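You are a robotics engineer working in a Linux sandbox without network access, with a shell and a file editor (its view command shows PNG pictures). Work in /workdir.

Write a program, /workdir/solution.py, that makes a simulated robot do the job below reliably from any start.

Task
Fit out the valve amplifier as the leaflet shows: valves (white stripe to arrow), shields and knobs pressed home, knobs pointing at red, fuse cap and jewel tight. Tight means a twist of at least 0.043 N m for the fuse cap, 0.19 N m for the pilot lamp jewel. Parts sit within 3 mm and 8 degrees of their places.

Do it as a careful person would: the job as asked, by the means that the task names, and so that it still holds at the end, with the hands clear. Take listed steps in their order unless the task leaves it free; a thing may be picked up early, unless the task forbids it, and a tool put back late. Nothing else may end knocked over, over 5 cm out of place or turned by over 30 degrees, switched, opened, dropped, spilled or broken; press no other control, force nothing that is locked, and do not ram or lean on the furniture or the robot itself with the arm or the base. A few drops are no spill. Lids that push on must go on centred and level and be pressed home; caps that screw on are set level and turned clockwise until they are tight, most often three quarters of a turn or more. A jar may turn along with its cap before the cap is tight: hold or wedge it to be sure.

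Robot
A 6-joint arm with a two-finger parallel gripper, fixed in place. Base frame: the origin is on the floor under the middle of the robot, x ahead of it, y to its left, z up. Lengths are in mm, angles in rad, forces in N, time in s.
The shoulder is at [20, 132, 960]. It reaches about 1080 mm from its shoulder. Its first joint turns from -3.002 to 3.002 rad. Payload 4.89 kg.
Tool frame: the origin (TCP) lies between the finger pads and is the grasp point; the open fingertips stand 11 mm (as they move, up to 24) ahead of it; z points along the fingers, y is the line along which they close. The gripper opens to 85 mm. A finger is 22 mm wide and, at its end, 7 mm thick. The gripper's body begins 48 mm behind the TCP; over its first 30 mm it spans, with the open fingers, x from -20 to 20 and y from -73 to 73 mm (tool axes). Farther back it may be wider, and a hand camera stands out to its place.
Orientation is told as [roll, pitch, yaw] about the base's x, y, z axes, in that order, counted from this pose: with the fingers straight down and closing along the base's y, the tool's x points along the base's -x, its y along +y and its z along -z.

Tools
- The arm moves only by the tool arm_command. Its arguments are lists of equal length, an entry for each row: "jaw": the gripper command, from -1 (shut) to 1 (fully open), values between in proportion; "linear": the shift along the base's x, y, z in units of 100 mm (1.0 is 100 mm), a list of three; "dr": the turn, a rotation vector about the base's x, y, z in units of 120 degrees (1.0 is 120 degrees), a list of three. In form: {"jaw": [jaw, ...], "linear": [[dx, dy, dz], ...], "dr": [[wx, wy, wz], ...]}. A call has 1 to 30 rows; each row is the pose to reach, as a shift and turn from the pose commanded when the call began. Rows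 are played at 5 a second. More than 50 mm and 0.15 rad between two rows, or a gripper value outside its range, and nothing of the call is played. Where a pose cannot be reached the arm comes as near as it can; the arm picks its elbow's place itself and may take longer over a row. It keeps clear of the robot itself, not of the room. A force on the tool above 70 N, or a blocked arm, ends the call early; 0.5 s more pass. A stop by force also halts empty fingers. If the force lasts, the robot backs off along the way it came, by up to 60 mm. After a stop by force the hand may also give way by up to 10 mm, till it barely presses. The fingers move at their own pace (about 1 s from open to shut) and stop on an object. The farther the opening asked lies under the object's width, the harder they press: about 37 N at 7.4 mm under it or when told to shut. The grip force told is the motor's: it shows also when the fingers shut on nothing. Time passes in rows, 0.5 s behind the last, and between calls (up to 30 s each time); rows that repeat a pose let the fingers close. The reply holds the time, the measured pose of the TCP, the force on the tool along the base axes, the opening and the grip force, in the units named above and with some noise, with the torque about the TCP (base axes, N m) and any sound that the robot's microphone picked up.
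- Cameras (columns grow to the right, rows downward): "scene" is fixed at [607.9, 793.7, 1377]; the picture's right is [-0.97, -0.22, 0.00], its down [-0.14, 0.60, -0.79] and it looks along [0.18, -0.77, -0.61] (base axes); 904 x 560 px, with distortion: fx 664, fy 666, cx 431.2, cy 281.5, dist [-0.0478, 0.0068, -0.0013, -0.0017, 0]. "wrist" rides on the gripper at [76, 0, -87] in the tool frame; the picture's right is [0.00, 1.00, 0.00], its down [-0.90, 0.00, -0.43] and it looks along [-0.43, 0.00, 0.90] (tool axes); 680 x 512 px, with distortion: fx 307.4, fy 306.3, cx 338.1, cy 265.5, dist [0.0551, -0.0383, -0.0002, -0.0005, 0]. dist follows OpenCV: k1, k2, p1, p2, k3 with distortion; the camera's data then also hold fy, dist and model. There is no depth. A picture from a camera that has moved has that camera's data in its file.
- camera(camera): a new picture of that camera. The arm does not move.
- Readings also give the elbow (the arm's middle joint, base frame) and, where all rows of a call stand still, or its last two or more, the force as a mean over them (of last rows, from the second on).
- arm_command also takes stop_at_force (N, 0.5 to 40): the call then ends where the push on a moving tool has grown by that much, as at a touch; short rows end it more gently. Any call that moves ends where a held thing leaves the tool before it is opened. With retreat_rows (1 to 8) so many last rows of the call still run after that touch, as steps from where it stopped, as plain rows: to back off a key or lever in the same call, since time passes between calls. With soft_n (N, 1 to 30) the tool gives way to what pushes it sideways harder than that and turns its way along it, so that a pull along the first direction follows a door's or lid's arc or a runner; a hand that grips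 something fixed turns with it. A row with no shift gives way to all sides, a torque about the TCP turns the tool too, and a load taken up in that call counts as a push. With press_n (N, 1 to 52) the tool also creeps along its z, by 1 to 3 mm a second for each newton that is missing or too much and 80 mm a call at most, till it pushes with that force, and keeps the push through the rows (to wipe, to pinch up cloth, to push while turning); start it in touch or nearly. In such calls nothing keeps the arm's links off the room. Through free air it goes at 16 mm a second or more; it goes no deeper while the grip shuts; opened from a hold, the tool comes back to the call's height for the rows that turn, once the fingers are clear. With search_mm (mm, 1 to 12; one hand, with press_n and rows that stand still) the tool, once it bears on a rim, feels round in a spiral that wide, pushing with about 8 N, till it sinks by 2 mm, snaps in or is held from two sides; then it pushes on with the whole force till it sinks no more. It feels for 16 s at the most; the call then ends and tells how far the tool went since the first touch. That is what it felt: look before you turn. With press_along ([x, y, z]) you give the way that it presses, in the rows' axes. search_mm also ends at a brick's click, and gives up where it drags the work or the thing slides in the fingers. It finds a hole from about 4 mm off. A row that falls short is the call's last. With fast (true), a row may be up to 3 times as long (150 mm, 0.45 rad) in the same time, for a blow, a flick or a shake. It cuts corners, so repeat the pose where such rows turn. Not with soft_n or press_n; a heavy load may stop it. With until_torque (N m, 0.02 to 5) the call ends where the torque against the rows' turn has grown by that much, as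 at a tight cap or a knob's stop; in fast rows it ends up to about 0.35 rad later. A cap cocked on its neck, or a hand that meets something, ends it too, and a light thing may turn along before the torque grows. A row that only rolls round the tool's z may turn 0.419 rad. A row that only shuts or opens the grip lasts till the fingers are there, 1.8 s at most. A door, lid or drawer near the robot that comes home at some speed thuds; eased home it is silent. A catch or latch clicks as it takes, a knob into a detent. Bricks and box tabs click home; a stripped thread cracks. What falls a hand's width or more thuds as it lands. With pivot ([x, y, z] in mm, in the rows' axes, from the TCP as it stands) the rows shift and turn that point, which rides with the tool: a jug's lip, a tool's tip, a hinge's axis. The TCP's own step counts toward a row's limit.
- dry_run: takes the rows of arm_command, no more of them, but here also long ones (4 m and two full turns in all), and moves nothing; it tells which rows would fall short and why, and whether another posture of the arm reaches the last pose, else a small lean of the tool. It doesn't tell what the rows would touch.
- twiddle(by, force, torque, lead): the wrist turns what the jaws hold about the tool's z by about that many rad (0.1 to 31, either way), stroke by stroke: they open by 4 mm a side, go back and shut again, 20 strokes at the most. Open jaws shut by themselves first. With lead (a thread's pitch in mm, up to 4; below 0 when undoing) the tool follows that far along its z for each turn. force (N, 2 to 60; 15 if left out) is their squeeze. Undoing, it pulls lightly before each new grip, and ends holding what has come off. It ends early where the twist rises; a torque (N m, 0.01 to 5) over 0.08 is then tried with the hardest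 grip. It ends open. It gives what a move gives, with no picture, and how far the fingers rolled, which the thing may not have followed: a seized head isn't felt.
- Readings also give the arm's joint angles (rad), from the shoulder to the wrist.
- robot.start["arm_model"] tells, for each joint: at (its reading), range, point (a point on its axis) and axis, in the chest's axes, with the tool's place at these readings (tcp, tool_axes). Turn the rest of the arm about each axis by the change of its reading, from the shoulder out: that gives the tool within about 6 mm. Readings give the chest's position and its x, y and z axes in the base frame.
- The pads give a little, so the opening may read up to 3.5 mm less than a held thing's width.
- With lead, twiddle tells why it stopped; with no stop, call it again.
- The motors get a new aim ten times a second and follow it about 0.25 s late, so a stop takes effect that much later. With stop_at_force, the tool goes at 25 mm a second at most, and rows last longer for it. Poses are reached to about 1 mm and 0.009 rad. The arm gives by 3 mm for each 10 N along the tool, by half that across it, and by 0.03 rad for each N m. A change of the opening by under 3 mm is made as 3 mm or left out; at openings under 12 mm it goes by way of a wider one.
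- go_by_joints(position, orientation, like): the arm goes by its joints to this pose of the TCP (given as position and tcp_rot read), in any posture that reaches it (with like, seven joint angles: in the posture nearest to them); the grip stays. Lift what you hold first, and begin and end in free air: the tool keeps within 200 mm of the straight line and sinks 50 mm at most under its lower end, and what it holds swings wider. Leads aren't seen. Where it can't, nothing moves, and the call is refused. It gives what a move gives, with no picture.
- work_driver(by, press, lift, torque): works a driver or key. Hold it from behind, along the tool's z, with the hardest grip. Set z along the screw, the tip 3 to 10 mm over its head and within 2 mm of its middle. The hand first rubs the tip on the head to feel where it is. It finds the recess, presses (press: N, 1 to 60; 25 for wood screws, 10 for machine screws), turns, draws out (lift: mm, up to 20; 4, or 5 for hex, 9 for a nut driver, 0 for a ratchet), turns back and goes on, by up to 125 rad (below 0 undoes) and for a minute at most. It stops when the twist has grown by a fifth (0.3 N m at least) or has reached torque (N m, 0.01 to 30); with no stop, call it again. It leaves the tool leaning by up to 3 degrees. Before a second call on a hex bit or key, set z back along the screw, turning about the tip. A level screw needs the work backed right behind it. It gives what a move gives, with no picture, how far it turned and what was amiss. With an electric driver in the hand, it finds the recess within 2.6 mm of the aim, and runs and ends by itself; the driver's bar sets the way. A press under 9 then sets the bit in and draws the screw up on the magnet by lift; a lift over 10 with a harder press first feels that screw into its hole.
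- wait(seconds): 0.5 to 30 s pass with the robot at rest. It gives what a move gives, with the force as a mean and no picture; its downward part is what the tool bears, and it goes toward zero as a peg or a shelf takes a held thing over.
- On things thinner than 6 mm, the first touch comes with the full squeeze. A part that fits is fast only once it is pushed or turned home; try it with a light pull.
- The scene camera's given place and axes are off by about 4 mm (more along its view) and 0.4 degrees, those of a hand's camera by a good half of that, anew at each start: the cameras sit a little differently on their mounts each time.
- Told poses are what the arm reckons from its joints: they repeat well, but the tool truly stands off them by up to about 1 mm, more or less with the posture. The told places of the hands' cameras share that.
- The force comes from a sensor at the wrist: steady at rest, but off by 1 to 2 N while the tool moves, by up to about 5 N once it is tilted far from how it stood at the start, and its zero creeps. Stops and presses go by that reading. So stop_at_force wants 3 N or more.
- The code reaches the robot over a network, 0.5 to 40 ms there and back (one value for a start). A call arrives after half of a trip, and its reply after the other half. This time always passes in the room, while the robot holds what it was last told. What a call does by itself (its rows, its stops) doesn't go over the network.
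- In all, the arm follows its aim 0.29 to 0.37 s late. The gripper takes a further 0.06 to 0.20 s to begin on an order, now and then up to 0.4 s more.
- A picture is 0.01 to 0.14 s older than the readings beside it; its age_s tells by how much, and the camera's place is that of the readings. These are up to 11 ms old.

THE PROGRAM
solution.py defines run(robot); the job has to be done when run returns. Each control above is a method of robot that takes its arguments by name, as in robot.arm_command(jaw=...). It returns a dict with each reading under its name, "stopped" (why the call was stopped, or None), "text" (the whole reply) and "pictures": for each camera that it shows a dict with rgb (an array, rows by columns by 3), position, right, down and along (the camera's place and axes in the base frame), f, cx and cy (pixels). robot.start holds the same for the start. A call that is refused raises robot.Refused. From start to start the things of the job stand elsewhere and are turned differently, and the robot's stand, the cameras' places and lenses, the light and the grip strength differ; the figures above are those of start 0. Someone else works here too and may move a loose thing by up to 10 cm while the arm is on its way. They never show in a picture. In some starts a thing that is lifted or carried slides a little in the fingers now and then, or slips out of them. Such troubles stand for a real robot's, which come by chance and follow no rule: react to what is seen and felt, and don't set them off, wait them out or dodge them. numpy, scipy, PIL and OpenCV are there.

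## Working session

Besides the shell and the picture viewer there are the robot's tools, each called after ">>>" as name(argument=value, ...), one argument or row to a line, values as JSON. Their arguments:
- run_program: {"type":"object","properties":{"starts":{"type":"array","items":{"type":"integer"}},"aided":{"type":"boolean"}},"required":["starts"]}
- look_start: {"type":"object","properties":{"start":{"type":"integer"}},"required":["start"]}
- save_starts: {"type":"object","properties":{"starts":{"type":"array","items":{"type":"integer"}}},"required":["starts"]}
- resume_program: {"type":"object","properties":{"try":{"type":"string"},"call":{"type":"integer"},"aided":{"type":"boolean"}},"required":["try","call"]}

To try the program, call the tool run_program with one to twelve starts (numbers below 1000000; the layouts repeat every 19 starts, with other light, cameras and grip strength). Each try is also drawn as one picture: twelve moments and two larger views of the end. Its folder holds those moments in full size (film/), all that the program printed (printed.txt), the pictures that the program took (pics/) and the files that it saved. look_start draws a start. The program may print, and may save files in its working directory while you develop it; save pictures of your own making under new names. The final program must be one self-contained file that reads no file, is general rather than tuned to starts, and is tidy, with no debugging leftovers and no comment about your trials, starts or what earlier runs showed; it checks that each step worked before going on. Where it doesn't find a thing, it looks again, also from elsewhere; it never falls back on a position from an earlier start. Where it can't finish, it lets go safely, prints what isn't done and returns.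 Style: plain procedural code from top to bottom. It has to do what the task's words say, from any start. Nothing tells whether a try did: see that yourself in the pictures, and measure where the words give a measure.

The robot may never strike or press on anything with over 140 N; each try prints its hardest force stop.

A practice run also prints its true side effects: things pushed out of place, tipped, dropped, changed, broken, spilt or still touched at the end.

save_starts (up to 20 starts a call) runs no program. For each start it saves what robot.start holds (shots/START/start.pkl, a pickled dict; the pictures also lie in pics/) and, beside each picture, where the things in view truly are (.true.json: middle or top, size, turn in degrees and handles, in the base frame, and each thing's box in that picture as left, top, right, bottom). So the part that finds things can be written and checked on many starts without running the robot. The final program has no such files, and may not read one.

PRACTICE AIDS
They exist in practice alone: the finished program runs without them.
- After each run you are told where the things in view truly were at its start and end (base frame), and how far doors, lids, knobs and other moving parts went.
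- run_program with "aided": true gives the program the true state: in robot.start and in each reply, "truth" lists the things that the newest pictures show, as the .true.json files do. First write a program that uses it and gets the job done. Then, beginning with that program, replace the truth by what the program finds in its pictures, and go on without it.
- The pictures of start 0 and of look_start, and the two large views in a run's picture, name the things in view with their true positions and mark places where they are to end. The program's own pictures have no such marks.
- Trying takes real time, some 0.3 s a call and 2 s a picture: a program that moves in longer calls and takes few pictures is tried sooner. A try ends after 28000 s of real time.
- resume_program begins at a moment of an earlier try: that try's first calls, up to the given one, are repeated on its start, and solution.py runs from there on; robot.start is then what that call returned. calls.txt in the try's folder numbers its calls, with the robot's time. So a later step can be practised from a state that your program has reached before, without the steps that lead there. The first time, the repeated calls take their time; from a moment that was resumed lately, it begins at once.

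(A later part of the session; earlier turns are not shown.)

```bash
cd /workdir; cat src/d_pictures.py src/e_looks.py
```

```text
# ---------------------------------------------------------------- pictures

def view_of(job, shot, camera):
    """A picture without its distortion, with the hand and the blank border marked as hidden."""
    lens = np.array([[shot["f"], 0, shot["cx"]], [0, shot.get("fy", shot["f"]), shot["cy"]], [0, 0, 1]])
    distortion = np.array(shot.get("dist", np.zeros(5)), float)
    rgb = np.ascontiguousarray(shot["rgb"], np.uint8)
    view = Record(rgb=cv2.undistort(rgb, lens, distortion).astype(np.float32), lens=lens, told=np.eye(4), tints=None, change=None)
    view.told[:3] = np.transpose([shot["right"], shot["down"], shot["along"], shot["position"]])
    set_mount(view, job.mount if camera == "wrist" else np.zeros(6))
    hidden = np.uint8(cv2.undistort(np.full(rgb.shape[:2], 255, np.uint8), lens, distortion) < 250)
    if camera == "wrist":
        middles, halves, _ = hand_boxes(job.reply["opening"])
        for middle, half in zip(middles[:6], halves):
            for side in (1, -1):
                corners = (middle + half * lattice((-1, 1), (-1, 1), (-1, 1))) * (1, side, 1)
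                paint(hidden, pixels(view, placed(measured(job), corners)), 1)
    view.hidden = cv2.dilate(hidden, np.ones((5, 5), np.uint8)) > 0
    return view


def take_picture(job, camera="wrist"):
    return view_of(job, job.robot.camera(camera=camera)["pictures"][camera], camera)


def set_mount(view, mount):
    """Places the camera: mount is how far it sits from its told pose, in its own axes."""
    view.pose = view.told @ shift(*mount[:3]) @ turn(*mount[3:])
    view.matrix = view.lens @ inverse(view.pose)[:3]


def pixels(view, points):
    seen = points @ view.matrix[:, :3].T + view.matrix[:, 3]
    return seen[..., :2] / np.maximum(seen[..., 2:], 10)


def paint(image, corners, value):
    cv2.fillConvexPoly(image, cv2.convexHull(np.int32(np.clip(corners, -8000, 8000) * 16)), value, shift=4)


def sampled(view, image, points):
    """The image's values at a grid of points in the room, and whether each is in sight."""
    spots = np.float32(np.clip(pixels(view, points), -9, 9999))
    ahead = (points - view.pose[:3, 3]) @ view.pose[:3, 2] > 10
    in_sight = cv2.remap(np.uint8(~view.hidden), spots, None, cv2.INTER_NEAREST) > 0
    return cv2.remap(image, spots, None, cv2.INTER_LINEAR), in_sight & ahead


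def sheet(half_x, half_y, step):
    """A level grid of points round the origin, x along its rows."""
    xs, ys = np.meshgrid(np.arange(-half_x, half_x + step / 2, step), np.arange(-half_y, half_y + step / 2, step))
    return np.dstack([xs, ys, np.zeros_like(xs)])


# ---------------------------------------------------------------- finding the chassis

SOCKETS = [place[0] for kind, place in STEPS if kind in VALVES]
SHAFTS = [place[0] for kind, place in STEPS if kind == "knob"]
# Patches of the deck that are easy to match: middle and half size.
LANDMARKS = ([((x, 0, 4), (10.5, 10.5)) for x in SOCKETS] + [((x, -29, 0), (10, 10)) for x in SOCKETS]
             + [((x + side, -58, 0), (7, 16)) for x in SHAFTS for side in (-19, 19)])


def deck_shade(points):
    """How bright the deck is in red light at these points of the chassis frame."""
    x, y = points[..., 0], points[..., 1]
    shade = np.where((np.abs(x) < 180) & (np.abs(y) < 95), 0.6, 0.25)
    shade[(np.abs(x) < 176) & (np.abs(y + 63.5) < 27.5)] = 0.15
    shade[((np.abs(x - 115) < 43) | (np.abs(x + 20) < 34)) & (np.abs(y - 68) < 22)] = 0.15
    for socket in SOCKETS:
        spot = x - socket + 1j * y
        pin = 8.75 * np.exp(1j * (np.floor(np.angle(spot) * 4 / np.pi) + 0.5) * np.pi / 4)
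        shade[np.abs(spot) < 14.3] = 0.85
        shade[(np.abs(spot) < 4) | (np.abs(spot - pin) < 1.4) | (np.abs(spot + 4.3j) < 1.3)] = 0.15
        shade[(y > -33.4) & (y < -21.4 - 2 * np.abs(x - socket))] = 0.15
    for shaft in SHAFTS:
        spot = y + 60 + 1j * (x - shaft)
        tick = spot * np.exp(-1j * np.clip(np.round(np.angle(spot) * 6 / np.pi), -4, 4) * np.pi / 6)
        shade[(np.abs(tick.real - 18.75) < 2.25) & (np.abs(tick.imag) < 0.6)] = 0.85
    return np.float32(shade)


def spot_chassis(view):
    """The pose on the mat at which the chassis best matches a picture, or None."""
    step = 5.0
    grid = sheet(700, 1000, step) + (600, 0, DECK)
    red, in_sight = sampled(view, cv2.GaussianBlur(view.rgb[..., 0], (0, 0), 1), grid)
    mat = sampled(view, likeness(tints(view), MAT), grid)[0] * in_sight
    bare, bench, best = np.argwhere(cv2.blur(mat, (5, 5)) > 0.8), np.zeros(mat.shape, np.uint8), (0.2, None)
    if not len(bare):
        return None
    paint(bench, bare[:, ::-1], 1)
    for yaw in np.radians(np.arange(0, 360, 3)):
        local = placed(turn(0, 0, -yaw), sheet(210, 210, step))
        deck = (np.abs(local[..., :2]) < (180, 95)).all(-1)
        shade = cv2.GaussianBlur(deck_shade(local), (0, 0), 0.7)
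        pattern = deck * (shade - shade[deck].mean()) / shade[deck].std()
        alike, level, power, covered = (
            cv2.filter2D(np.float32(image), -1, np.float32(weights / deck.sum()))
            for image, weights in ((red, pattern), (red, deck), (red ** 2, deck), (bench * (in_sight - mat), deck)))
        _, score, _, (column, row) = cv2.minMaxLoc(alike / np.sqrt(np.abs(power - level ** 2) + 50) * covered ** 2)
        if score > best[0]:
            best = (score, shift(*grid[row, column]) @ turn(0, 0, yaw))
    return best[1]


def sight_landmarks(view, chassis, reach):
    """The landmarks found within reach mm of where they should be, each as its chassis point and its pixel."""
    found, step = [], 0.5
    for middle, (half_x, half_y) in LANDMARKS:
        patch, in_sight = sampled(view, view.rgb, placed(chassis, sheet(half_x + reach, half_y + reach, step) + middle))
        if in_sight.mean() < 0.5:
            continue
        blur = length(placed(chassis, middle) - view.pose[:3, 3]) / view.lens[0, 0] * 0.7
        fine = cv2.GaussianBlur(deck_shade(sheet(half_x, half_y, step / 3) + middle), (0, 0), 3 * blur / step)
        match = cv2.matchTemplate(patch[..., 0].copy(), fine[::3, ::3].copy(), cv2.TM_CCOEFF_NORMED)
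        _, score, _, peak = cv2.minMaxLoc(cv2.resize(match, None, fx=5, fy=5, interpolation=cv2.INTER_LANCZOS4))
        offset = (np.array(peak) - 2) / 5 * step - reach
        if score > (0.93 if middle[1] == -29 else 0.75) and np.abs(offset).max() < reach - step:
            found.append((middle, pixels(view, placed(chassis, np.r_[offset, 0] + middle))))
    return found


def locate_chassis(job, views, reaches, calibrate=False):
    """Refines the chassis pose, and if asked the wrist camera's mount, from the landmarks. Tells how many agree."""
    agreeing = 0
    for reach in reaches:
        sightings = [(view, sight_landmarks(view, job.chassis, reach)) for view in views]
        sightings = [(view, *map(np.array, zip(*found))) for view, found in sightings if found]
        if not sightings:
            return 0
        leeway = np.r_[reach / 3, reach / 3, reach / 1000, np.repeat((2.5, 0.005), 3) * calibrate]

        def errors(guess):
            change = guess * leeway
            chassis = job.chassis @ shift(*change[:2], 0) @ turn(0, 0, change[2])
            for view in views:
                set_mount(view, job.mount + change[3:])
            misses = [pixels(view, placed(chassis, points)) - spots for view, points, spots in sightings]
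            return np.r_[np.vstack(misses).ravel(), guess]

        best = least_squares(errors, np.zeros(9), loss="soft_l1" if reach > 6 else "cauchy").x
        agreeing = int((length(errors(best)[:-9].reshape(-1, 2)) < 2.5).sum())
        change = best * leeway
        job.chassis, job.mount = job.chassis @ shift(*change[:2], 0) @ turn(0, 0, change[2]), job.mount + change[3:]
    return agreeing


# ---------------------------------------------------------------- what the things look like

# Ranges of log brightness, redness and yellowness, each counted from that of the bench's green mat.
MATERIALS = {
    "mat": ((-0.7, 0.35), (-0.10, 0.07), (-0.06, 0.08)),
    "black": ((-3.0, -0.25), (0.10, 0.42), (-0.22, 0.11)),
    "sooty": ((-3.0, -0.8), (-0.02, 0.32), (-0.22, 0.02)),
    "charcoal": ((-3.0, 0.0), (0.15, 0.38), (-0.22, -0.04)),
    "hollow": ((-3.0, -0.5), (-0.15, 0.25), (-0.15, 0.08)),
    "steel": ((-1.2, 0.9), (0.13, 0.33), (-0.25, 0.02)),
    "metal": ((0.1, 1.2), (0.17, 0.35), (-0.22, -0.04)),
    "paint": ((-0.6, 0.8), (0.13, 0.25), (-0.21, -0.12)),
    "cream": ((-0.15, 1.1), (0.21, 0.33), (-0.08, 0.10)),
    "red": ((-1.4, 0.2), (0.66, 2.50), (-0.20, 0.18)),
    "brown": ((-1.0, -0.05), (0.45, 0.68), (-0.03, 0.35)),
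    "wood": ((-0.2, 0.8), (0.36, 0.50), (0.05, 0.20)),
    "shaded wood": ((-1.1, -0.1), (0.33, 0.62), (0.05, 0.38)),
    "mirror": ((-3.0, 3.0), (-3.0, 3.0), (-3.0, 3.0)),
}
MATERIAL_NUMBER = {name: number for number, name in enumerate(MATERIALS)}
MATERIAL_RANGES = np.float32(list(MATERIALS.values()))
MAT, MIRROR = MATERIAL_NUMBER["mat"], MATERIAL_NUMBER["mirror"]


def turned(*outline):
    return np.vstack([ring(radius, height, 20) for height, radius in outline])


def valve_pieces(material, top, radius):
    return [(material, turned((0, 15.75), (18, 15.75))), ("steel", turned((-10, 8.5), (0, 9))),
            ("steel", turned((26, 10.5))), ("steel", turned((19, 7.5), (top - 14, 7.5))),
            ("steel", turned((top - 14, radius - 0.5), (top - 7.5, radius - 1), (top - 2.5, radius - 5), (top, 2)))]


# Each thing as convex pieces: material and corners. The first piece is the one that is searched for.
PIECES = {
    "preamp valve": valve_pieces("red", 54.5, 14),
    "power valve": valve_pieces("black", 72.5, 14.75),
    "rectifier valve": valve_pieces("brown", 88, 13.5),
    "shield": [("metal", turned((62, 19.3), (66, 17.8))), ("hollow", turned((66.1, 8.7))), ("mirror", turned((0, 20), (60, 20)))],
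    "fuse": [("metal", turned((0, 3.15), (32, 3.15)))],
    "jewel": [("red", turned((9.5, 8.7), (12.5, 7.9), (15.3, 5.4), (17, 1))), ("mirror", turned((0, 10), (9.5, 10)))],
    "fuse cap": [("charcoal", turned((16, 9.3))), ("sooty", turned((0, 9.5), (15, 9.5)))],
    "knob": [("cream", turned((0, 11.2), (3, 11.2))), ("cream", turned((3, 7.5), (16, 7))),
             ("cream", np.vstack([lattice((-4.2, 4.2), (-12, 7), (3, 15.5)), lattice((-0.6, 0.6), 17, (3, 15.5))])),
             ("steel", lattice((-0.7, 0.7), (1, 16), 16))],
    "valve block": [("wood", lattice((-150, 150), (-26, 26), 0)), ("shaded wood", lattice((-150, 150), (-26, 26), (-20, 0)))]
                   + [("shaded wood", turned((0.5, 11)) + (x, 0, 0)) for x in BLOCK_HOLES],
    "fuse block": [("wood", lattice((-22, 22), (-18, 18), 0)), ("shaded wood", lattice((-22, 22), (-18, 18), (-16, 0)))],
    "chassis": [("steel", lattice((-180, 180), (-95, 95), (-55, 0))), ("paint", lattice((-180, 180), (-95, 95), 0)),
                ("charcoal", lattice((-176, 176), (-91, -36), 0)),
                ("charcoal", np.vstack([lattice((72, 158), (57, 79), (0, 67)), lattice((82, 148), (44, 92), (8, 57))])),
                ("charcoal", np.vstack([lattice((-54, 14), (57, 79), (0, 53)), lattice((-45, 5), (44, 92), (7, 45))])),
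                ("metal", turned((0, 16), (51, 16)) + (-110, 68, 0))]
               + [("mirror", turned((0, 19), (8, 19)) + (x, 0, 0)) for x in SOCKETS]
               + [("mirror", turned((0, 11), (13, 6)) + (x, -60, 0)) for x in SHAFTS + [65]],
}
# The rectifier's glass bulge shows only from straight above.
BULGE = ("steel", turned((50, 19.3)))
# The parts that look different when they lie, and the tilt at which each part lies.
LYING_PIECES = {
    "shield": [("steel", turned((0, 20), (60, 20), (66, 17.8))), ("mat", turned((66.1, 17.8))), ("steel", turned((66.2, 8.7)))],
    "fuse": [("steel", turned((0, 3.15), (32, 3.15)))],
    "jewel": [("red", turned((9.5, 8.7), (12.5, 7.9), (15.3, 5.4), (17, 1))), ("steel", turned((0, 10), (9.5, 10))),
              ("red", turned((-0.1, 6)))],
    "fuse cap": [("black", turned((0, 9.5), (16, 9.5)))],
}
LYING_TILT = {"preamp valve": 1.62, "power valve": 1.59, "rectifier valve": 1.5, "shield": 1.57, "fuse": 1.57,
              "jewel": 2.16, "fuse cap": 1.57, "knob": 1.92}


def pieces_of(kind, pose):
    if kind == "shield" and pose[2, 2] < -0.999:
        return [("steel", turned((0, 19.3))), ("hollow", turned((-0.1, 5))), ("mirror", turned((1, 20), (66, 20)))]
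    return PIECES[kind] if stands(pose) else LYING_PIECES.get(kind, PIECES[kind])


def corners_of(kind):
    return np.vstack([corners for _, corners in PIECES[kind]])


def middle_of(part):
    return placed(part.pose, corners_of(part.kind).mean(0))


def in_painting_order(view, kind, pose):
    """The thing's pieces as material and pixels, those that lie behind first. On the deck a shield mirrors only grey."""
    eye, pieces = placed(inverse(pose), view.pose[:3, 3]), pieces_of(kind, pose)
    if kind == "rectifier valve" and length(eye[:2]) < 0.2 * eye[2]:
        pieces = pieces + [BULGE]
    if kind == "shield" and view.change is not None:
        pieces = LYING_PIECES[kind][:1]
    pieces = sorted(pieces, key=lambda piece: -abs(eye[2] - piece[1][:, 2].mean()))
    return [(material, pixels(view, placed(pose, corners))) for material, corners in pieces]


def tints(view):
    """Each pixel's brightness, redness and yellowness, counted from the mat's."""
    if view.tints is None:
        red, green, blue = np.moveaxis(np.log(cv2.GaussianBlur(view.rgb, (0, 0), 0.8) + 10), -1, 0)
        view.tints = np.dstack([green, red - green, green - blue])
        mat = (red - green < -0.14) & (green - blue > 0.03) & ~view.hidden
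        view.tints -= np.median(view.tints[mat], axis=0) if mat.sum() > 2000 else np.float32((4.65, -0.24, 0.18))
    return view.tints


def likeness(tint, material):
    """From 0 to 1, how well the tints suit the material, given by its number, or one for each pixel."""
    ranges = MATERIAL_RANGES[material]
    excess = (tint - np.clip(tint, ranges[..., 0], ranges[..., 1])) / np.float32((0.2, 0.05, 0.04))
    return np.exp(-0.5 * np.einsum("...i,...i", excess, excess))


def known_things(job, but=None):
    """Kind and pose of everything that has been found."""
    return ([("chassis", job.chassis)] + [(thing.kind, thing.pose) for thing in job.blocks + job.loose if thing is not but]
            + [(kind, job.chassis @ shift(*place)) for kind, place in job.fitted])


def backdrop(view, things, point=None):
    """The material expected at each pixel, and where known things hide what is at the point."""
    eye = view.pose[:3, 3]
    expected, hidden = np.zeros(view.hidden.shape, np.uint8), np.uint8(view.hidden)
    for kind, pose in sorted(things, key=lambda thing: (thing[0] in KINDS, -length(thing[1][:3, 3] - eye))):
        for material, corners in in_painting_order(view, kind, pose):
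            paint(expected, corners, MATERIAL_NUMBER[material])
        if point is not None:
            local_eye, local_point = placed(inverse(pose), [eye, point])
            for _, corners in PIECES[kind]:
                nearest = np.clip(local_point, corners.min(0), corners.max(0))
                if (local_eye - nearest) @ (local_point - nearest) < 0:
                    paint(hidden, pixels(view, placed(pose, corners)), 1)
    return expected, hidden > 0


# ---------------------------------------------------------------- matching a thing to pictures

def cut_outs(views, things, kind, pose, margin):
    """From each view, the patch round a thing, with how much better than the backdrop each of its materials suits."""
    corners = placed(pose, corners_of(kind))
    middle, patches = corners.mean(0), []
    materials = sorted({piece[0] for piece in PIECES[kind] + LYING_PIECES.get(kind, [])} - {"mirror"})
    for view in views:
        spots = pixels(view, corners)
        border = margin * view.lens[0, 0] / max((middle - view.pose[:3, 3]) @ view.pose[:3, 2], 10) + 4
        left, top = np.int32(np.clip(spots.min(0) - border, 0, view.hidden.shape[::-1]))
        right, bottom = np.int32(np.clip(spots.max(0) + border, 0, view.hidden.shape[::-1]))
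        if min(right - left, bottom - top) < 1.5 * border:
            continue
        window = np.s_[top:bottom, left:right]
        expected, hidden = (image[window] for image in backdrop(view, things, middle))
        if view.change is not None:
            shown, behind = ~hidden, 1 - view.change[window]
        else:
            shown = ~hidden & (expected != MIRROR) & ((expected == MAT) | (kind in KINDS))
            behind = likeness(tints(view)[window], expected)
        suits = np.array([behind] + [likeness(tints(view)[window], MATERIAL_NUMBER[name]) for name in materials])
        gains = np.array([cv2.GaussianBlur((np.maximum(suit, 0.35) - behind) * shown, (0, 0), 0.8) for suit in suits])
        patches.append(Record(view=view, corner=(left, top), shown=shown, expected=expected, suits=suits, gains=gains,
                              materials=["mirror"] + materials))
    return patches


def drawn(patch, kind, pose):
    """The thing in the patch: 0 beside it, else 1 plus the place of the material in the patch's list."""
    image = np.zeros(patch.shown.shape, np.uint8)
    for material, corners in in_painting_order(patch.view, kind, pose):
        paint(image, corners - patch.corner, 1 + patch.materials.index(material))
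    return image


def evidence(patches, kind, pose):
    """How many more pixels are accounted for with the thing at this pose than without it."""
    total = 0.0
    for patch in patches:
        image = drawn(patch, kind, pose)
        total += sum(patch.gains[k][image == k + 1].sum() for k in range(1, len(patch.gains)))
    return total


def agreement(patches, kind, pose):
    """From 0 to 1 each, how well the pictures show the thing's main colour, its body, and the backdrop all round it."""
    sums = np.zeros((3, 2))
    for patch in patches:
        image = drawn(patch, kind, pose)
        near, far = (cv2.dilate(image, np.ones((size, size), np.uint8)) > 0 for size in (5, 11))
        rim = patch.suits[0][far & ~near & patch.shown]
        sums[2] += rim.sum(), rim.size
        for k, material in list(enumerate(patch.materials))[1:]:
            area = (image == k + 1) & patch.shown
            telling = 1 - likeness(MATERIAL_RANGES[MATERIAL_NUMBER[material]].mean(-1), patch.expected[area])
            sums[1] += patch.gains[k][area] @ telling, telling.sum()
            if material == pieces_of(kind, pose)[0][0]:
                sums[0] += patch.suits[k][area].sum(), area.sum()
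    return np.maximum(sums[:, 0], 0) / (sums[:, 1] + 25)


def best_pose(score, start, steps, finest):
    """Climbs to the nudge of the start pose that scores best; steps are the first strides along the six ways."""
    strides = [stride for stride in np.diag(np.array(steps, float)) if stride.any()]
    nudge, best, scale = np.zeros(6), score(start), 1.0
    for _ in range(80):
        before = best
        for stride in strides:
            for sense in (scale, -scale):
                trial = score(nudged(start, nudge + sense * stride))
                if trial > best:
                    nudge, best = nudge + sense * stride, trial
                    break
        scale /= 1 if best > before else 2
        if scale < finest:
            break
    return nudged(start, nudge)


def floor_under(job, points):
    """The height of what a thing would rest on at these points."""
    floor = np.full(points.shape[:-1], BENCH)
    for kind, pose in known_things(job)[:1 + len(job.blocks)]:
        inside = (np.abs(placed(inverse(pose), points)) < PIECES[kind][0][1].max(0))[..., :2].all(-1)
        floor = np.where(inside, pose[2, 3], floor)
    return floor


def resting(kind, pose, floor):
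    """The pose let down till the thing rests on the floor, or in the hole of a block if it stands upright there."""
    corners = np.vstack([corners_of(kind)] + [ring(4, -PINS, 12)] * (kind in VALVES))
    in_hole = stands(pose) and BENCH < floor < DECK
    sunk = in_hole * (PINS if kind in VALVES else 12 if kind == "fuse" else 0)
    return raised(pose, floor - sunk - (corners @ pose[2, :3]).min() - pose[2, 3])


def leans(kind, pose):
    return kind not in SMALL and abs(pose[2, 2]) < 0.999 and abs(tilt_of(pose) - LYING_TILT[kind]) > 0.003


def match(patches, kind, pose, floor, stride=3.0, finest=0.1):
    """The resting pose near the given one that suits the patches best."""
    spin = {"knob": 0.2, "fuse block": 0.1, "valve block": 0.03}.get(kind, 0) if stands(pose) else 0.12
    tip, middle = 0.12 * leans(kind, pose), shift(*corners_of(kind).mean(0))

    def settled(centred):
        return resting(kind, centred @ inverse(middle), floor)

    return settled(best_pose(lambda trial: evidence(patches, kind, settled(trial)), pose @ middle,
                             (stride, stride, 0, tip, tip, spin), finest))


def stances(kind, fallen):
    """The ways in which a thing of this kind may rest: lists of turns that differ only in heading."""
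    headings = [turn(0, 0, yaw) for yaw in np.radians(np.arange(0, 360, 20))]
    ways = [headings[:9], headings[9:]] if kind == "knob" else [headings[:1] if kind in KINDS else headings[:9]]
    tilts = [LYING_TILT[kind]] + [1.0, 0.55] * (kind not in SMALL) + [3.1] * (kind == "knob") if fallen else []
    on_its_head = [[turn(0, np.pi, 0)]] * (fallen and kind == "shield")
    return ways + on_its_head + [[way @ turn(0, tilt, 0) @ turn(0, 0, side) for way in headings]
                                 for tilt in tilts for side in (0, np.pi)[:len(ways)]]
```

```bash
cd /workdir; cat src/f_finding.py src/g_looking.py
```

```text
# ---------------------------------------------------------------- finding the loose things

CELL = 2.5
BENCH_SHEET = sheet(350, 540, CELL) - (90, 0, 0)


def bench_frame(job):
    """On the bench under the middle of the chassis, with x across the chassis and away from the robot."""
    across = job.chassis[:3, 1] * np.sign(job.chassis[:3, 1] @ outward(job.chassis[:3, 3]))
    return shift(*job.chassis[:2, 3], BENCH) @ turn(0, 0, heading(across))


def seen_as(views, marks, points):
    """Whether each point falls on marked pixels in any of the views that look down on it steeply."""
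    return np.any([np.logical_and(*sampled(view, np.uint8(mark), points)) & (unit(view.pose[:3, 3] - points)[..., 2] > 0.72)
                   for view, mark in zip(views, marks)], axis=0)


def find_wall(job, views):
    """Notes the wall, which runs along the mat's right-hand end."""
    grid = placed(job.bench, sheet(450, 1000, 5))
    bare = np.any([np.logical_and(*sampled(view, np.uint8(likeness(tints(view), MAT) > 0.7), grid)) for view in views], axis=0)
    patches, _ = ndimage.label(ndimage.binary_opening(bare, iterations=2))
    mat = grid[(patches > 0) & (np.bincount(patches.ravel())[patches] > 600)]
    corners = cv2.boxPoints(cv2.minAreaRect(np.float32(mat[:, :2])))
    ends = corners[np.argsort(corners @ job.bench[:2, 1])[:2]]
    along = (ends[1] - ends[0]) * np.sign((ends[1] - ends[0]) @ job.bench[:2, 0])
    job.wall = shift(*ends.mean(0), BENCH) @ turn(0, 0, heading(along)) @ shift(0, -12, 0)


def map_mat(job, views):
    """Notes how far the mat reaches, be it bare or under the things on it."""
    grid = placed(job.bench, BENCH_SHEET)
    bare = ndimage.binary_opening(seen_as(views, [likeness(tints(view), MAT) > 0.7 for view in views], grid), iterations=2)
    near = ndimage.distance_transform_edt(~bare & (floor_under(job, grid) == BENCH), CELL) < 40
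    job.mat |= (ndimage.distance_transform_edt(near, CELL) > 42) & (placed(inverse(job.wall), grid)[..., 1] > 70)


def map_clutter(job, views):
    """Notes points on whatever else stands on the mat or behind it. Once all the parts are found, that is scenery."""
    things, clouds = known_things(job), []
    plain = [(likeness(tints(view), MAT) > 0.2) | ndimage.binary_dilation(backdrop(view, things)[0] != MAT, iterations=9)
             for view in views]
    behind_edge = np.cumsum(job.mat, axis=1)[::2, ::2] > 8
    for height, cells in ((8, 1), (40, 4), (75, 4)):
        grid = placed(raised(job.bench, height), BENCH_SHEET[::2, ::2])
        taken = behind_edge & seen_as(views, [~mark for mark in plain], grid) & ~seen_as(views, plain, grid)
        taken = ndimage.binary_opening(taken, np.ones((cells, cells)))
        clouds.append(grid[taken & ~ndimage.binary_erosion(taken, iterations=3)])
    job.clutter = np.vstack(clouds)
    if not job.scenery.any() and all_found(job):
        grid, odd = placed(raised(job.bench, 4), BENCH_SHEET), [ndimage.binary_dilation(~mark, iterations=4) for mark in plain]
        covered = seen_as(views, odd, grid) & ~seen_as(views, [~mark for mark in odd], grid)
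        job.scenery = ndimage.binary_dilation(covered & ndimage.binary_erosion(job.mat, iterations=4), iterations=3)


def looked_up(job, bench_map, points):
    """What a map of the bench holds at these points."""
    cells = (placed(inverse(job.bench), points) - BENCH_SHEET[0, 0]) / CELL
    return ndimage.map_coordinates(np.float32(bench_map), (cells[:, 1], cells[:, 0]), order=0)


def mat_margin(job, points):
    """How far inside the mat's edge the points lie."""
    return looked_up(job, ndimage.distance_transform_edt(job.mat, CELL), points)


def promising_spots(job, views, kind, stance):
    """Where, off the deck, the first piece of a thing of this kind seems to be, were it resting that way."""
    things, (material, corners), grid = known_things(job), pieces_of(kind, stance)[0], placed(job.bench, BENCH_SHEET)
    floors = floor_under(job, grid)
    for floor in np.unique(floors):
        grid[floors == floor, 2] = placed(resting(kind, stance, floor), corners.mean(0))[2]
    votes, voters = np.zeros(floors.shape, np.float32), 0.3
    for view in views:
        unexplained = 1 - likeness(tints(view), backdrop(view, things)[0])
        gain, in_sight = sampled(view, likeness(tints(view), MATERIAL_NUMBER[material]) * unexplained, grid)
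        votes, voters = votes + gain * in_sight, voters + in_sight
    size = min(np.ptp(corners[:, 1]), 40) / CELL
    votes = ndimage.gaussian_filter(votes / voters, size / 4) - 0.8 * ndimage.gaussian_filter(votes / voters, size)
    votes *= job.mat & (floors != DECK)
    peaks = (votes == ndimage.maximum_filter(votes, int(size) + 3)) & (votes > 0.04) & ~job.scenery
    return grid[peaks][np.argsort(-votes[peaks])[:7]]


def likely_things(job, views, kind):
    """Things of this kind that the views may show besides those that are known."""
    things, found = known_things(job), []
    for ways in stances(kind, kind in job.upset):
        corners = pieces_of(kind, ways[0])[0][1]
        spots = [(spot, floor_under(job, spot)) for spot in promising_spots(job, views, kind, ways[0])]
        if kind in VALVES and stands(ways[0]):
            spots = [(spot, floor + PINS * (floor > BENCH)) for spot, floor in spots] + [(hole, BLOCK_TOP) for hole in block_holes(job)]
        for spot, floor in spots:
            starts = [resting(kind, shift(*spot) @ way @ shift(*-corners.mean(0)), floor) for way in ways]
            patches = cut_outs(views, things, kind, starts[0], 150 if kind == "valve block" else 15 if stands(ways[0]) else 75)
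            start = max(starts, key=lambda pose: evidence(patches, kind, pose))
            if kind == "valve block":
                start = max((start @ shift(x, 0, 0) for x in range(-140, 141, 20)), key=lambda pose: evidence(patches, kind, pose))
            patches = cut_outs(views, things, kind, start, 20)
            pose = match(patches, kind, start, floor, finest=0.1)
            colour, body, rim = agreement(patches, kind, pose)
            found.append(Record(kind=kind, pose=pose, floor=floor, views=views, handled=False, evidence=evidence(patches, kind, pose),
                                trust=np.sqrt(colour * body) * rim * plausibility(job, kind, pose, floor)))
    return [thing for thing in found if thing.trust > 0.25]


def plausibility(job, kind, pose, floor):
    """From 0 to 1, how likely a thing is to rest like this: on the mat, outside the others, leaning only on them."""
    middle = corners_of(kind).mean(0)
    core, shell = (placed(pose, middle + (corners_of(kind) - middle) * size) for size in (0.65, 1.4))
    if mat_margin(job, core).mean() < 4 or not stands(pose) and (core[:, 2] < floor_under(job, core)).any():
        return 0
    if 1e-4 < tilt_of(pose) < 0.25 or looked_up(job, job.scenery, core).mean() > 0.6:
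        return 0
    if leans(kind, pose):
        return 0.9 if (np.maximum(shell[:, 2], floor) < floor_under(job, shell)).any() and floor == BENCH else 0.45
    if kind in VALVES and stands(pose) and floor > BENCH:
        over_hole = any(length((hole - pose[:3, 3])[:2]) < 7 for hole in block_holes(job))
        return 1 if over_hole == (floor == BLOCK_TOP) else 0.6
    return 1 if floor == BENCH or stands(pose) and floor < DECK else 0.6


def best_stance(job, part):
    """Of the ways in which a part may rest where it is, the one that suits its views best."""
    middle = shift(0, 0, KINDS[part.kind].outline[-1][0] / 2)
    patches, spot = cut_outs(part.views, known_things(job, part), part.kind, part.pose, 30), (part.pose @ middle)[:3, 3]
    ends = [turn(0, 0, heading(part.pose[:, 2]) + half_turn) for half_turn in (0, np.pi)]
    poses = [match(patches, part.kind, shift(*spot) @ end @ ways[0] @ inverse(middle), part.floor)
             for end in ends for ways in stances(part.kind, True)]
    return max(poses + [part.pose], key=lambda pose: evidence(patches, part.kind, pose) * plausibility(job, part.kind, pose, part.floor) ** 0.5)


def block_holes(job):
    return [placed(block.pose, (x, 0, 0)) for block in job.blocks if block.kind == "valve block" for x in BLOCK_HOLES]


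def overlap(one, other):
    """Whether two things would stand in each other's room."""
    axes, radii = [], 0
    for thing in (one, other):
        corners = corners_of(thing.kind)
        axes.append(placed(thing.pose, lattice(0, 0, np.linspace(0, corners[:, 2].max(), 8)))[:, :2])
        radii += corners[:, 0].max()
    return length(axes[0][:, None] - axes[1]).min() < radii * (0.95 if one.kind == other.kind == "shield" else 0.7)


def missing(job, kind):
    """How many things of this kind have still to be found."""
    wanted = max(sum(step[0] == kind for step in STEPS), 1)
    return wanted - sum(known == kind for known, _ in known_things(job))


def all_found(job):
    return not any(missing(job, kind) for kind in PIECES)


def missed_at(job, point):
    """How often the hand has come away empty from here."""
    return sum(length(point - miss) < 15 for miss in job.misses)


def add_things(job, views, kinds):
    """Adds the likeliest things of these kinds that the views show, as far as any are missing."""
    found = [thing for kind in kinds if missing(job, kind) for thing in likely_things(job, views, kind)]
    rivals = []
    for thing in sorted(found, key=lambda thing: -thing.evidence * thing.trust ** 0.5):
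        if not any(overlap(thing, other) for other in rivals + job.loose * (thing.kind in KINDS)):
            rivals.append(thing)
    for thing in sorted(rivals, key=lambda thing: -thing.trust):
        if missing(job, thing.kind):
            (job.loose if thing.kind in KINDS else job.blocks).append(thing)


def find_things(job, views):
    """Finds the things on the mat, the big ones first. The thin fuse is taken to be in its block unless it was missed there."""
    for kinds in (("valve block",), ("fuse block",), ("shield",), VALVES, ("knob", "jewel", "fuse cap")):
        add_things(job, views, kinds)
    for block in job.blocks:
        top = block.pose[2, 3]
        fuse = Record(kind="fuse", pose=resting("fuse", block.pose, top), floor=top, views=views, handled=False)
        if block.kind == "fuse block" and missing(job, "fuse") and not missed_at(job, middle_of(fuse)):
            job.loose.append(fuse)
    add_things(job, views, {"fuse"} & job.upset)


def note_change(old, new):
    """Notes at each pixel, from 0 to 1, how clearly the deck differs from an older view from the same place."""
    earlier = cv2.warpPerspective(old.rgb, new.deck @ inverse(old.deck), old.hidden.shape[::-1], borderMode=cv2.BORDER_REPLICATE)
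    ratio = np.log((cv2.GaussianBlur(new.rgb, (0, 0), 1.2) + 10) / (cv2.GaussianBlur(earlier, (0, 0), 1.2) + 10))
    change = np.clip(np.abs(ratio - np.median(ratio[~new.hidden], axis=0)).max(-1) * 5 - 0.8, 0, 1)
    new.change = ndimage.grey_closing(ndimage.grey_opening(change, 3), 5)


def best_account(job, views, kind, ways, above):
    """The part, resting in one of these ways about that far above the deck, that best accounts for what has changed."""
    middle, upright = shift(*corners_of(kind).mean(0)), stands(ways[0])
    grid = placed(job.chassis, sheet(230, 145, CELL)) + UP * ((resting(kind, ways[0], 0) @ middle)[2, 3] + above)
    values, in_sight = np.swapaxes([sampled(view, view.change, grid) for view in views], 0, 1)
    votes = ndimage.gaussian_filter(((values * in_sight).sum(0) / (in_sight.sum(0) + 1)) ** 2, KINDS[kind].width / 3 / CELL)
    spot = shift(*grid.reshape(-1, 3)[np.argmax(votes * ((floor_under(job, grid) == DECK) == (above >= 0)))])

    def settled(centred):
        pose = centred @ inverse(middle)
        rest = resting(kind, pose, DECK if above >= 0 else BENCH)
        return pose if kind == "fuse" and upright or pose[2, 3] > rest[2, 3] else rest

    def score(centred):
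        return evidence(patches, kind, settled(centred))

    patches = cut_outs(views, known_things(job), kind, settled(spot), 20 if kind in SMALL else 55)
    tip = 0.15 * (abs(ways[0][2, 2]) < 0.999)
    pose = settled(best_pose(score, max((spot @ way for way in ways), key=score), (5, 5, 5, tip, tip, 0.15), 0.1))
    return Record(kind=kind, pose=pose, floor=floor_under(job, (pose @ middle)[:3, 3]) if above >= 0 else BENCH,
                  evidence=evidence(patches, kind, pose) * (1 if tip else 1.2 if kind in TIGHT else 1.08),
                  area=sum(np.count_nonzero(drawn(patch, kind, pose) * patch.shown) for patch in patches))


def fallen_on_deck(job, views, kind, strictness):
    """The part of this kind that has come to rest on the deck since it was seen clear, or None."""
    for old, new in zip(job.clear_deck, views):
        note_change(old, new)
    found = [best_account(job, views, kind, ways, above) for ways in stances(kind, True) for above in (0, 20, 55, BENCH - DECK)]
    found = [part for part in found if part.evidence > strictness * (0.35 * part.area + 20)]
    found = [part for part in found if part.floor == DECK and not any(
        other.evidence > part.evidence and length((middle_of(other) - middle_of(part))[:2]) < 60 for other in found)]
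    return max(found, key=lambda part: part.evidence, default=None)


STRIPE_ANGLES = wrapped(np.radians(np.arange(0, 360, 2)))


def stripe_signs(views, things, pose):
    """For every second degree round a valve's base, how clearly the stripe shows there, and how well it is seen."""
    points = placed(pose @ turn(0, 0, -np.pi / 2), [ring(15.9, height, 180) for height in np.linspace(2, 16, 12)])
    normals = unit(points[0] - points[0].mean(0))
    signs, weights = np.zeros(180), np.zeros(180)
    for view in views:
        light, in_sight = sampled(view, np.log(view.rgb[..., 1:].mean(-1) + 10), points)
        covered, _ = sampled(view, np.uint8(backdrop(view, things, placed(pose, (0, 0, 9)))[1]), points)
        ridge = np.minimum(light - np.roll(light, 6, 1), light - np.roll(light, -6, 1)).reshape(4, 3, 180).mean(1)
        sight = view.pose[:3, 3] - points[6]
        square_on = np.einsum("ij,ij->i", normals, unit(sight - np.outer(sight @ pose[:3, 2], pose[:3, 2])))
        size = np.einsum("ij,ij->i", normals, sight) / length(sight) ** 3 * view.lens[0, 0] ** 2
        weight = size * (square_on > 0.6) * (in_sight & (covered == 0)).all(0)
        signs, weights = signs + weight * (ridge.min(0) + ridge.mean(0)) / 2, weights + weight
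    return signs / (weights + 0.1), weights


# ---------------------------------------------------------------- looking round

# Where the hand stops to look: x, y and z in the bench frame, its roll and its outward lean.
BENCH_STOPS = ((-260, 260, 260, 0, 0), (-340, 0, 200, 0, 0.3), (-260, -260, 260, 0, 0),
               (-90, -260, 260, 0, 0), (-90, 0, 260, 0, 0), (-90, 260, 260, 0, 0))
DECK_STOPS = ((-40, 60, 200, -2, 0), (-40, 40, 180, -1, 0), (-60, 0, 180, 0, 0), (-40, -40, 180, 1, 0), (-40, -60, 200, 2, 0))
WATCH_STOPS = ((10, 50, 235, -2, 0), (-15, 100, 245, 0, 0), (-15, -100, 245, 0, 0), (10, -50, 235, 2, 0))


def look_from(job, stops, offset=(0, 0, 0)):
    views = []
    for *place, roll, lean in stops:
        tool = off_wall(job, job.bench @ shift(*np.add(place, offset)) @ turn(0, 0, roll) @ turn(0, -lean, 0) @ FINGERS_DOWN)
        out = outward(tool[:3, 3])
        travel(job, within_reach(shift(*out * min(850 - out @ (tool[:3, 3] - FIRST_JOINT), 0)) @ tool), 85)
        views.append(take_picture(job))
    return views


def watch_deck(job):
    """Views of the whole deck, always from the same places over it."""
    views = look_from(job, WATCH_STOPS, placed(inverse(job.bench), job.chassis[:3, 3]) * (1, 1, 0))
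    for view in views:
        view.deck = view.matrix @ job.chassis[:, [0, 1, 3]]
    return views


def find_chassis(job):
    """Finds the chassis, first with the fixed camera, else from high over the bench. Gives the views from all stops."""
    for bearing in (None, 0, 0.6, -0.6):
        if bearing is not None:
            travel(job, turn(0, 0, bearing) @ shift(600, 0, 1100) @ FINGERS_DOWN, 85)
        for camera in ("scene",) if bearing is None else ("wrist", "scene"):
            pose = spot_chassis(take_picture(job, camera))
            if pose is not None:
                job.chassis = pose
                job.bench, (job.mat, job.scenery) = bench_frame(job), np.zeros((2, *BENCH_SHEET.shape[:2]), bool)
                views = look_from(job, BENCH_STOPS)
                if locate_chassis(job, views, (28, 8)) >= 6:
                    find_wall(job, views)
                    views += look_from(job, DECK_STOPS)
                    return views if locate_chassis(job, views, (8, 3, 3), True) >= 12 else None
    return None


def survey(job):
    """Finds everything on the bench afresh, and again from elsewhere if some is missing. Tells whether the chassis is there."""
    for _ in range(2):
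        views = None
        if job.bench is not None:
            job.surveys += 1
            views = look_from(job, BENCH_STOPS, (30 * np.cos(2.4 * job.surveys), 60 * np.sin(2.4 * job.surveys), 0))
            views += look_from(job, DECK_STOPS[1:4])
            if locate_chassis(job, views, (16, 3)) < 6:
                views = None
        views = views or find_chassis(job)
        if not views:
            return False
        job.blocks, job.loose, job.in_doubt = [], [], False
        views = views[:len(BENCH_STOPS)]
        map_mat(job, views)
        find_things(job, views)
        map_clutter(job, views)
        if all_found(job):
            break
        job.upset |= {kind for kind in KINDS if missing(job, kind)}
    for part in job.loose:
        if part.kind in VALVES and stands(part.pose):
            part.pose = part.pose @ turn(0, 0, stripe_angle(job, part, part.pose, views, 180) or 0)
    return True


def look_at(job, point, bearing, offset):
    """A picture of a point from that far short of right above it, looking along the bearing as nearly as there is room."""
    points = obstacles(job)
    tools = [within_reach(off_wall(job, shift(*point) @ turn(0, 0, bearing + off) @ shift(CAMERA_OUT - offset, 0, height) @ FINGERS_DOWN))
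             for height in (90, 110, 130, 155, 180) for off in (0, 0.25, -0.25)]
    travel(job, next((tool for tool in tools if pose_cost(points, tool, 75, 0) < 5 and clearance(points, tool, 75) > 15), tools[-1]), 75)
    return take_picture(job)


def sighted(job, part, views):
    """The part's pose as the views show it, or None if the last of them doesn't show the part where it was."""
    things = known_things(job, part)
    pose = match(cut_outs(views, things, part.kind, part.pose, 12), part.kind, part.pose, part.floor, 1.5, 0.08)
    _, body, rim = agreement(cut_outs(views[-1:], things, part.kind, pose, 12), part.kind, pose)
    if body * rim < 0.2 or length(pose[:3, 3] - part.pose[:3, 3]) > (9 if stands(pose) else 18):
        job.in_doubt = True
        if part.handled:
            job.upset.add(part.kind)
        return None
    return pose


def still_there(job, part):
    """Whether a new picture shows the part where it was. Of a fuse in its block, the block is the easier to see."""
    if part.floor == DECK or not stands(part.pose) and missed_at(job, middle_of(part)):
        return True
    if part.kind == "fuse" and BENCH < part.floor < BLOCK_TOP:
        part = next(block for block in job.blocks if block.kind == "fuse block")
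    return sighted(job, part, [take_picture(job)]) is not None


def end_for_end(part):
    """The part's pose, were it the other way round."""
    middle = shift(0, 0, KINDS[part.kind].outline[-1][0] / 2)
    return part.pose @ middle @ turn(0, np.pi, 0) @ inverse(middle)


def shows_top(shield):
    """Whether the last view, from above a shield that stands on end, shows its bright top and not its dark inside."""
    view, end = shield.views[-1], shift(*shield.pose[:2, 3], shield.floor + 66)
    (inner, outer), _ = sampled(view, view.rgb[..., 1], placed(end, [ring(radius, 0, 24) for radius in (7, 14.5)]))
    return np.median(outer - 2 * inner) > 0


def look_closely(job, part):
    """Refines a part's pose from right above it, and from both ends if it has fallen. Tells whether it is still there."""
    middle = middle_of(part)
    fallen = not part.handled and (not stands(part.pose) or part.kind in job.upset & set(SMALL) and part.floor == BENCH)
    ends = (0, np.pi) if fallen and part.kind not in VALVES else ()
    part.views = part.views + [look_at(job, middle, heading(part.pose[:, 2]) + end, 40 + 3 * span(part)) for end in ends]
    part.views.append(look_at(job, middle, heading(outward(middle)), 0))
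    if fallen:
        part.pose = best_stance(job, part)
    pose = sighted(job, part, part.views)
    if pose is None:
        return False
    part.pose = pose
    if part.kind in job.upset & {"shield"} and abs(pose[2, 2]) > 0.999 and stands(pose) != shows_top(part):
        part.pose = end_for_end(part)
    return True


def stripe_angle(job, part, pose, views, within):
    """How far, within so many degrees, the stripe stands round from where the pose has it. None if it doesn't show."""
    signs, _ = stripe_signs(views, known_things(job, part), pose)
    signs[np.abs(STRIPE_ANGLES) > np.radians(within)] = 0
    if signs.max() < 0.2:
        return None
    peak = STRIPE_ANGLES[np.argmax(signs)]
    offsets = wrapped(STRIPE_ANGLES - peak)
    return peak + np.average(offsets, weights=np.maximum(signs - signs.max() / 3, 0) * (np.abs(offsets) < 0.25))


def find_stripe(job, part):
    """Looks at a standing valve from the sides where its stripe most likely is, till the stripe is seen face on."""
    views, untried = list(part.views), np.ones(len(STRIPE_ANGLES))
    for _ in range(9):
        signs, weights = stripe_signs(views, known_things(job, part), part.pose)
        unseen = ndimage.gaussian_filter1d(np.exp(-3 * weights), 12, mode="wrap")
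        side = STRIPE_ANGLES[np.argmax(untried * (np.clip(signs, 0.12, 0.4) + 0.1 * unseen + signs / 100))]
        untried *= np.minimum(np.abs(wrapped(STRIPE_ANGLES - side)) / 0.7, 1)
        pose = part.pose @ turn(0, 0, side)
        views.append(look_at(job, placed(pose, (0, 0, 30)), heading(pose[:, 1]), 106))
        seen = sighted(job, part, views[-1:])
        if seen is None:
            return False
        across = unit(np.cross(UP, (pose - views[-1].pose)[:3, 3]))
        angle = stripe_angle(job, part, shift(*across * (across @ (seen - pose)[:3, 3])) @ pose, views[-1:], 32)
        if angle is not None:
            part.pose = pose @ turn(0, 0, angle)
            return True
    return False
```

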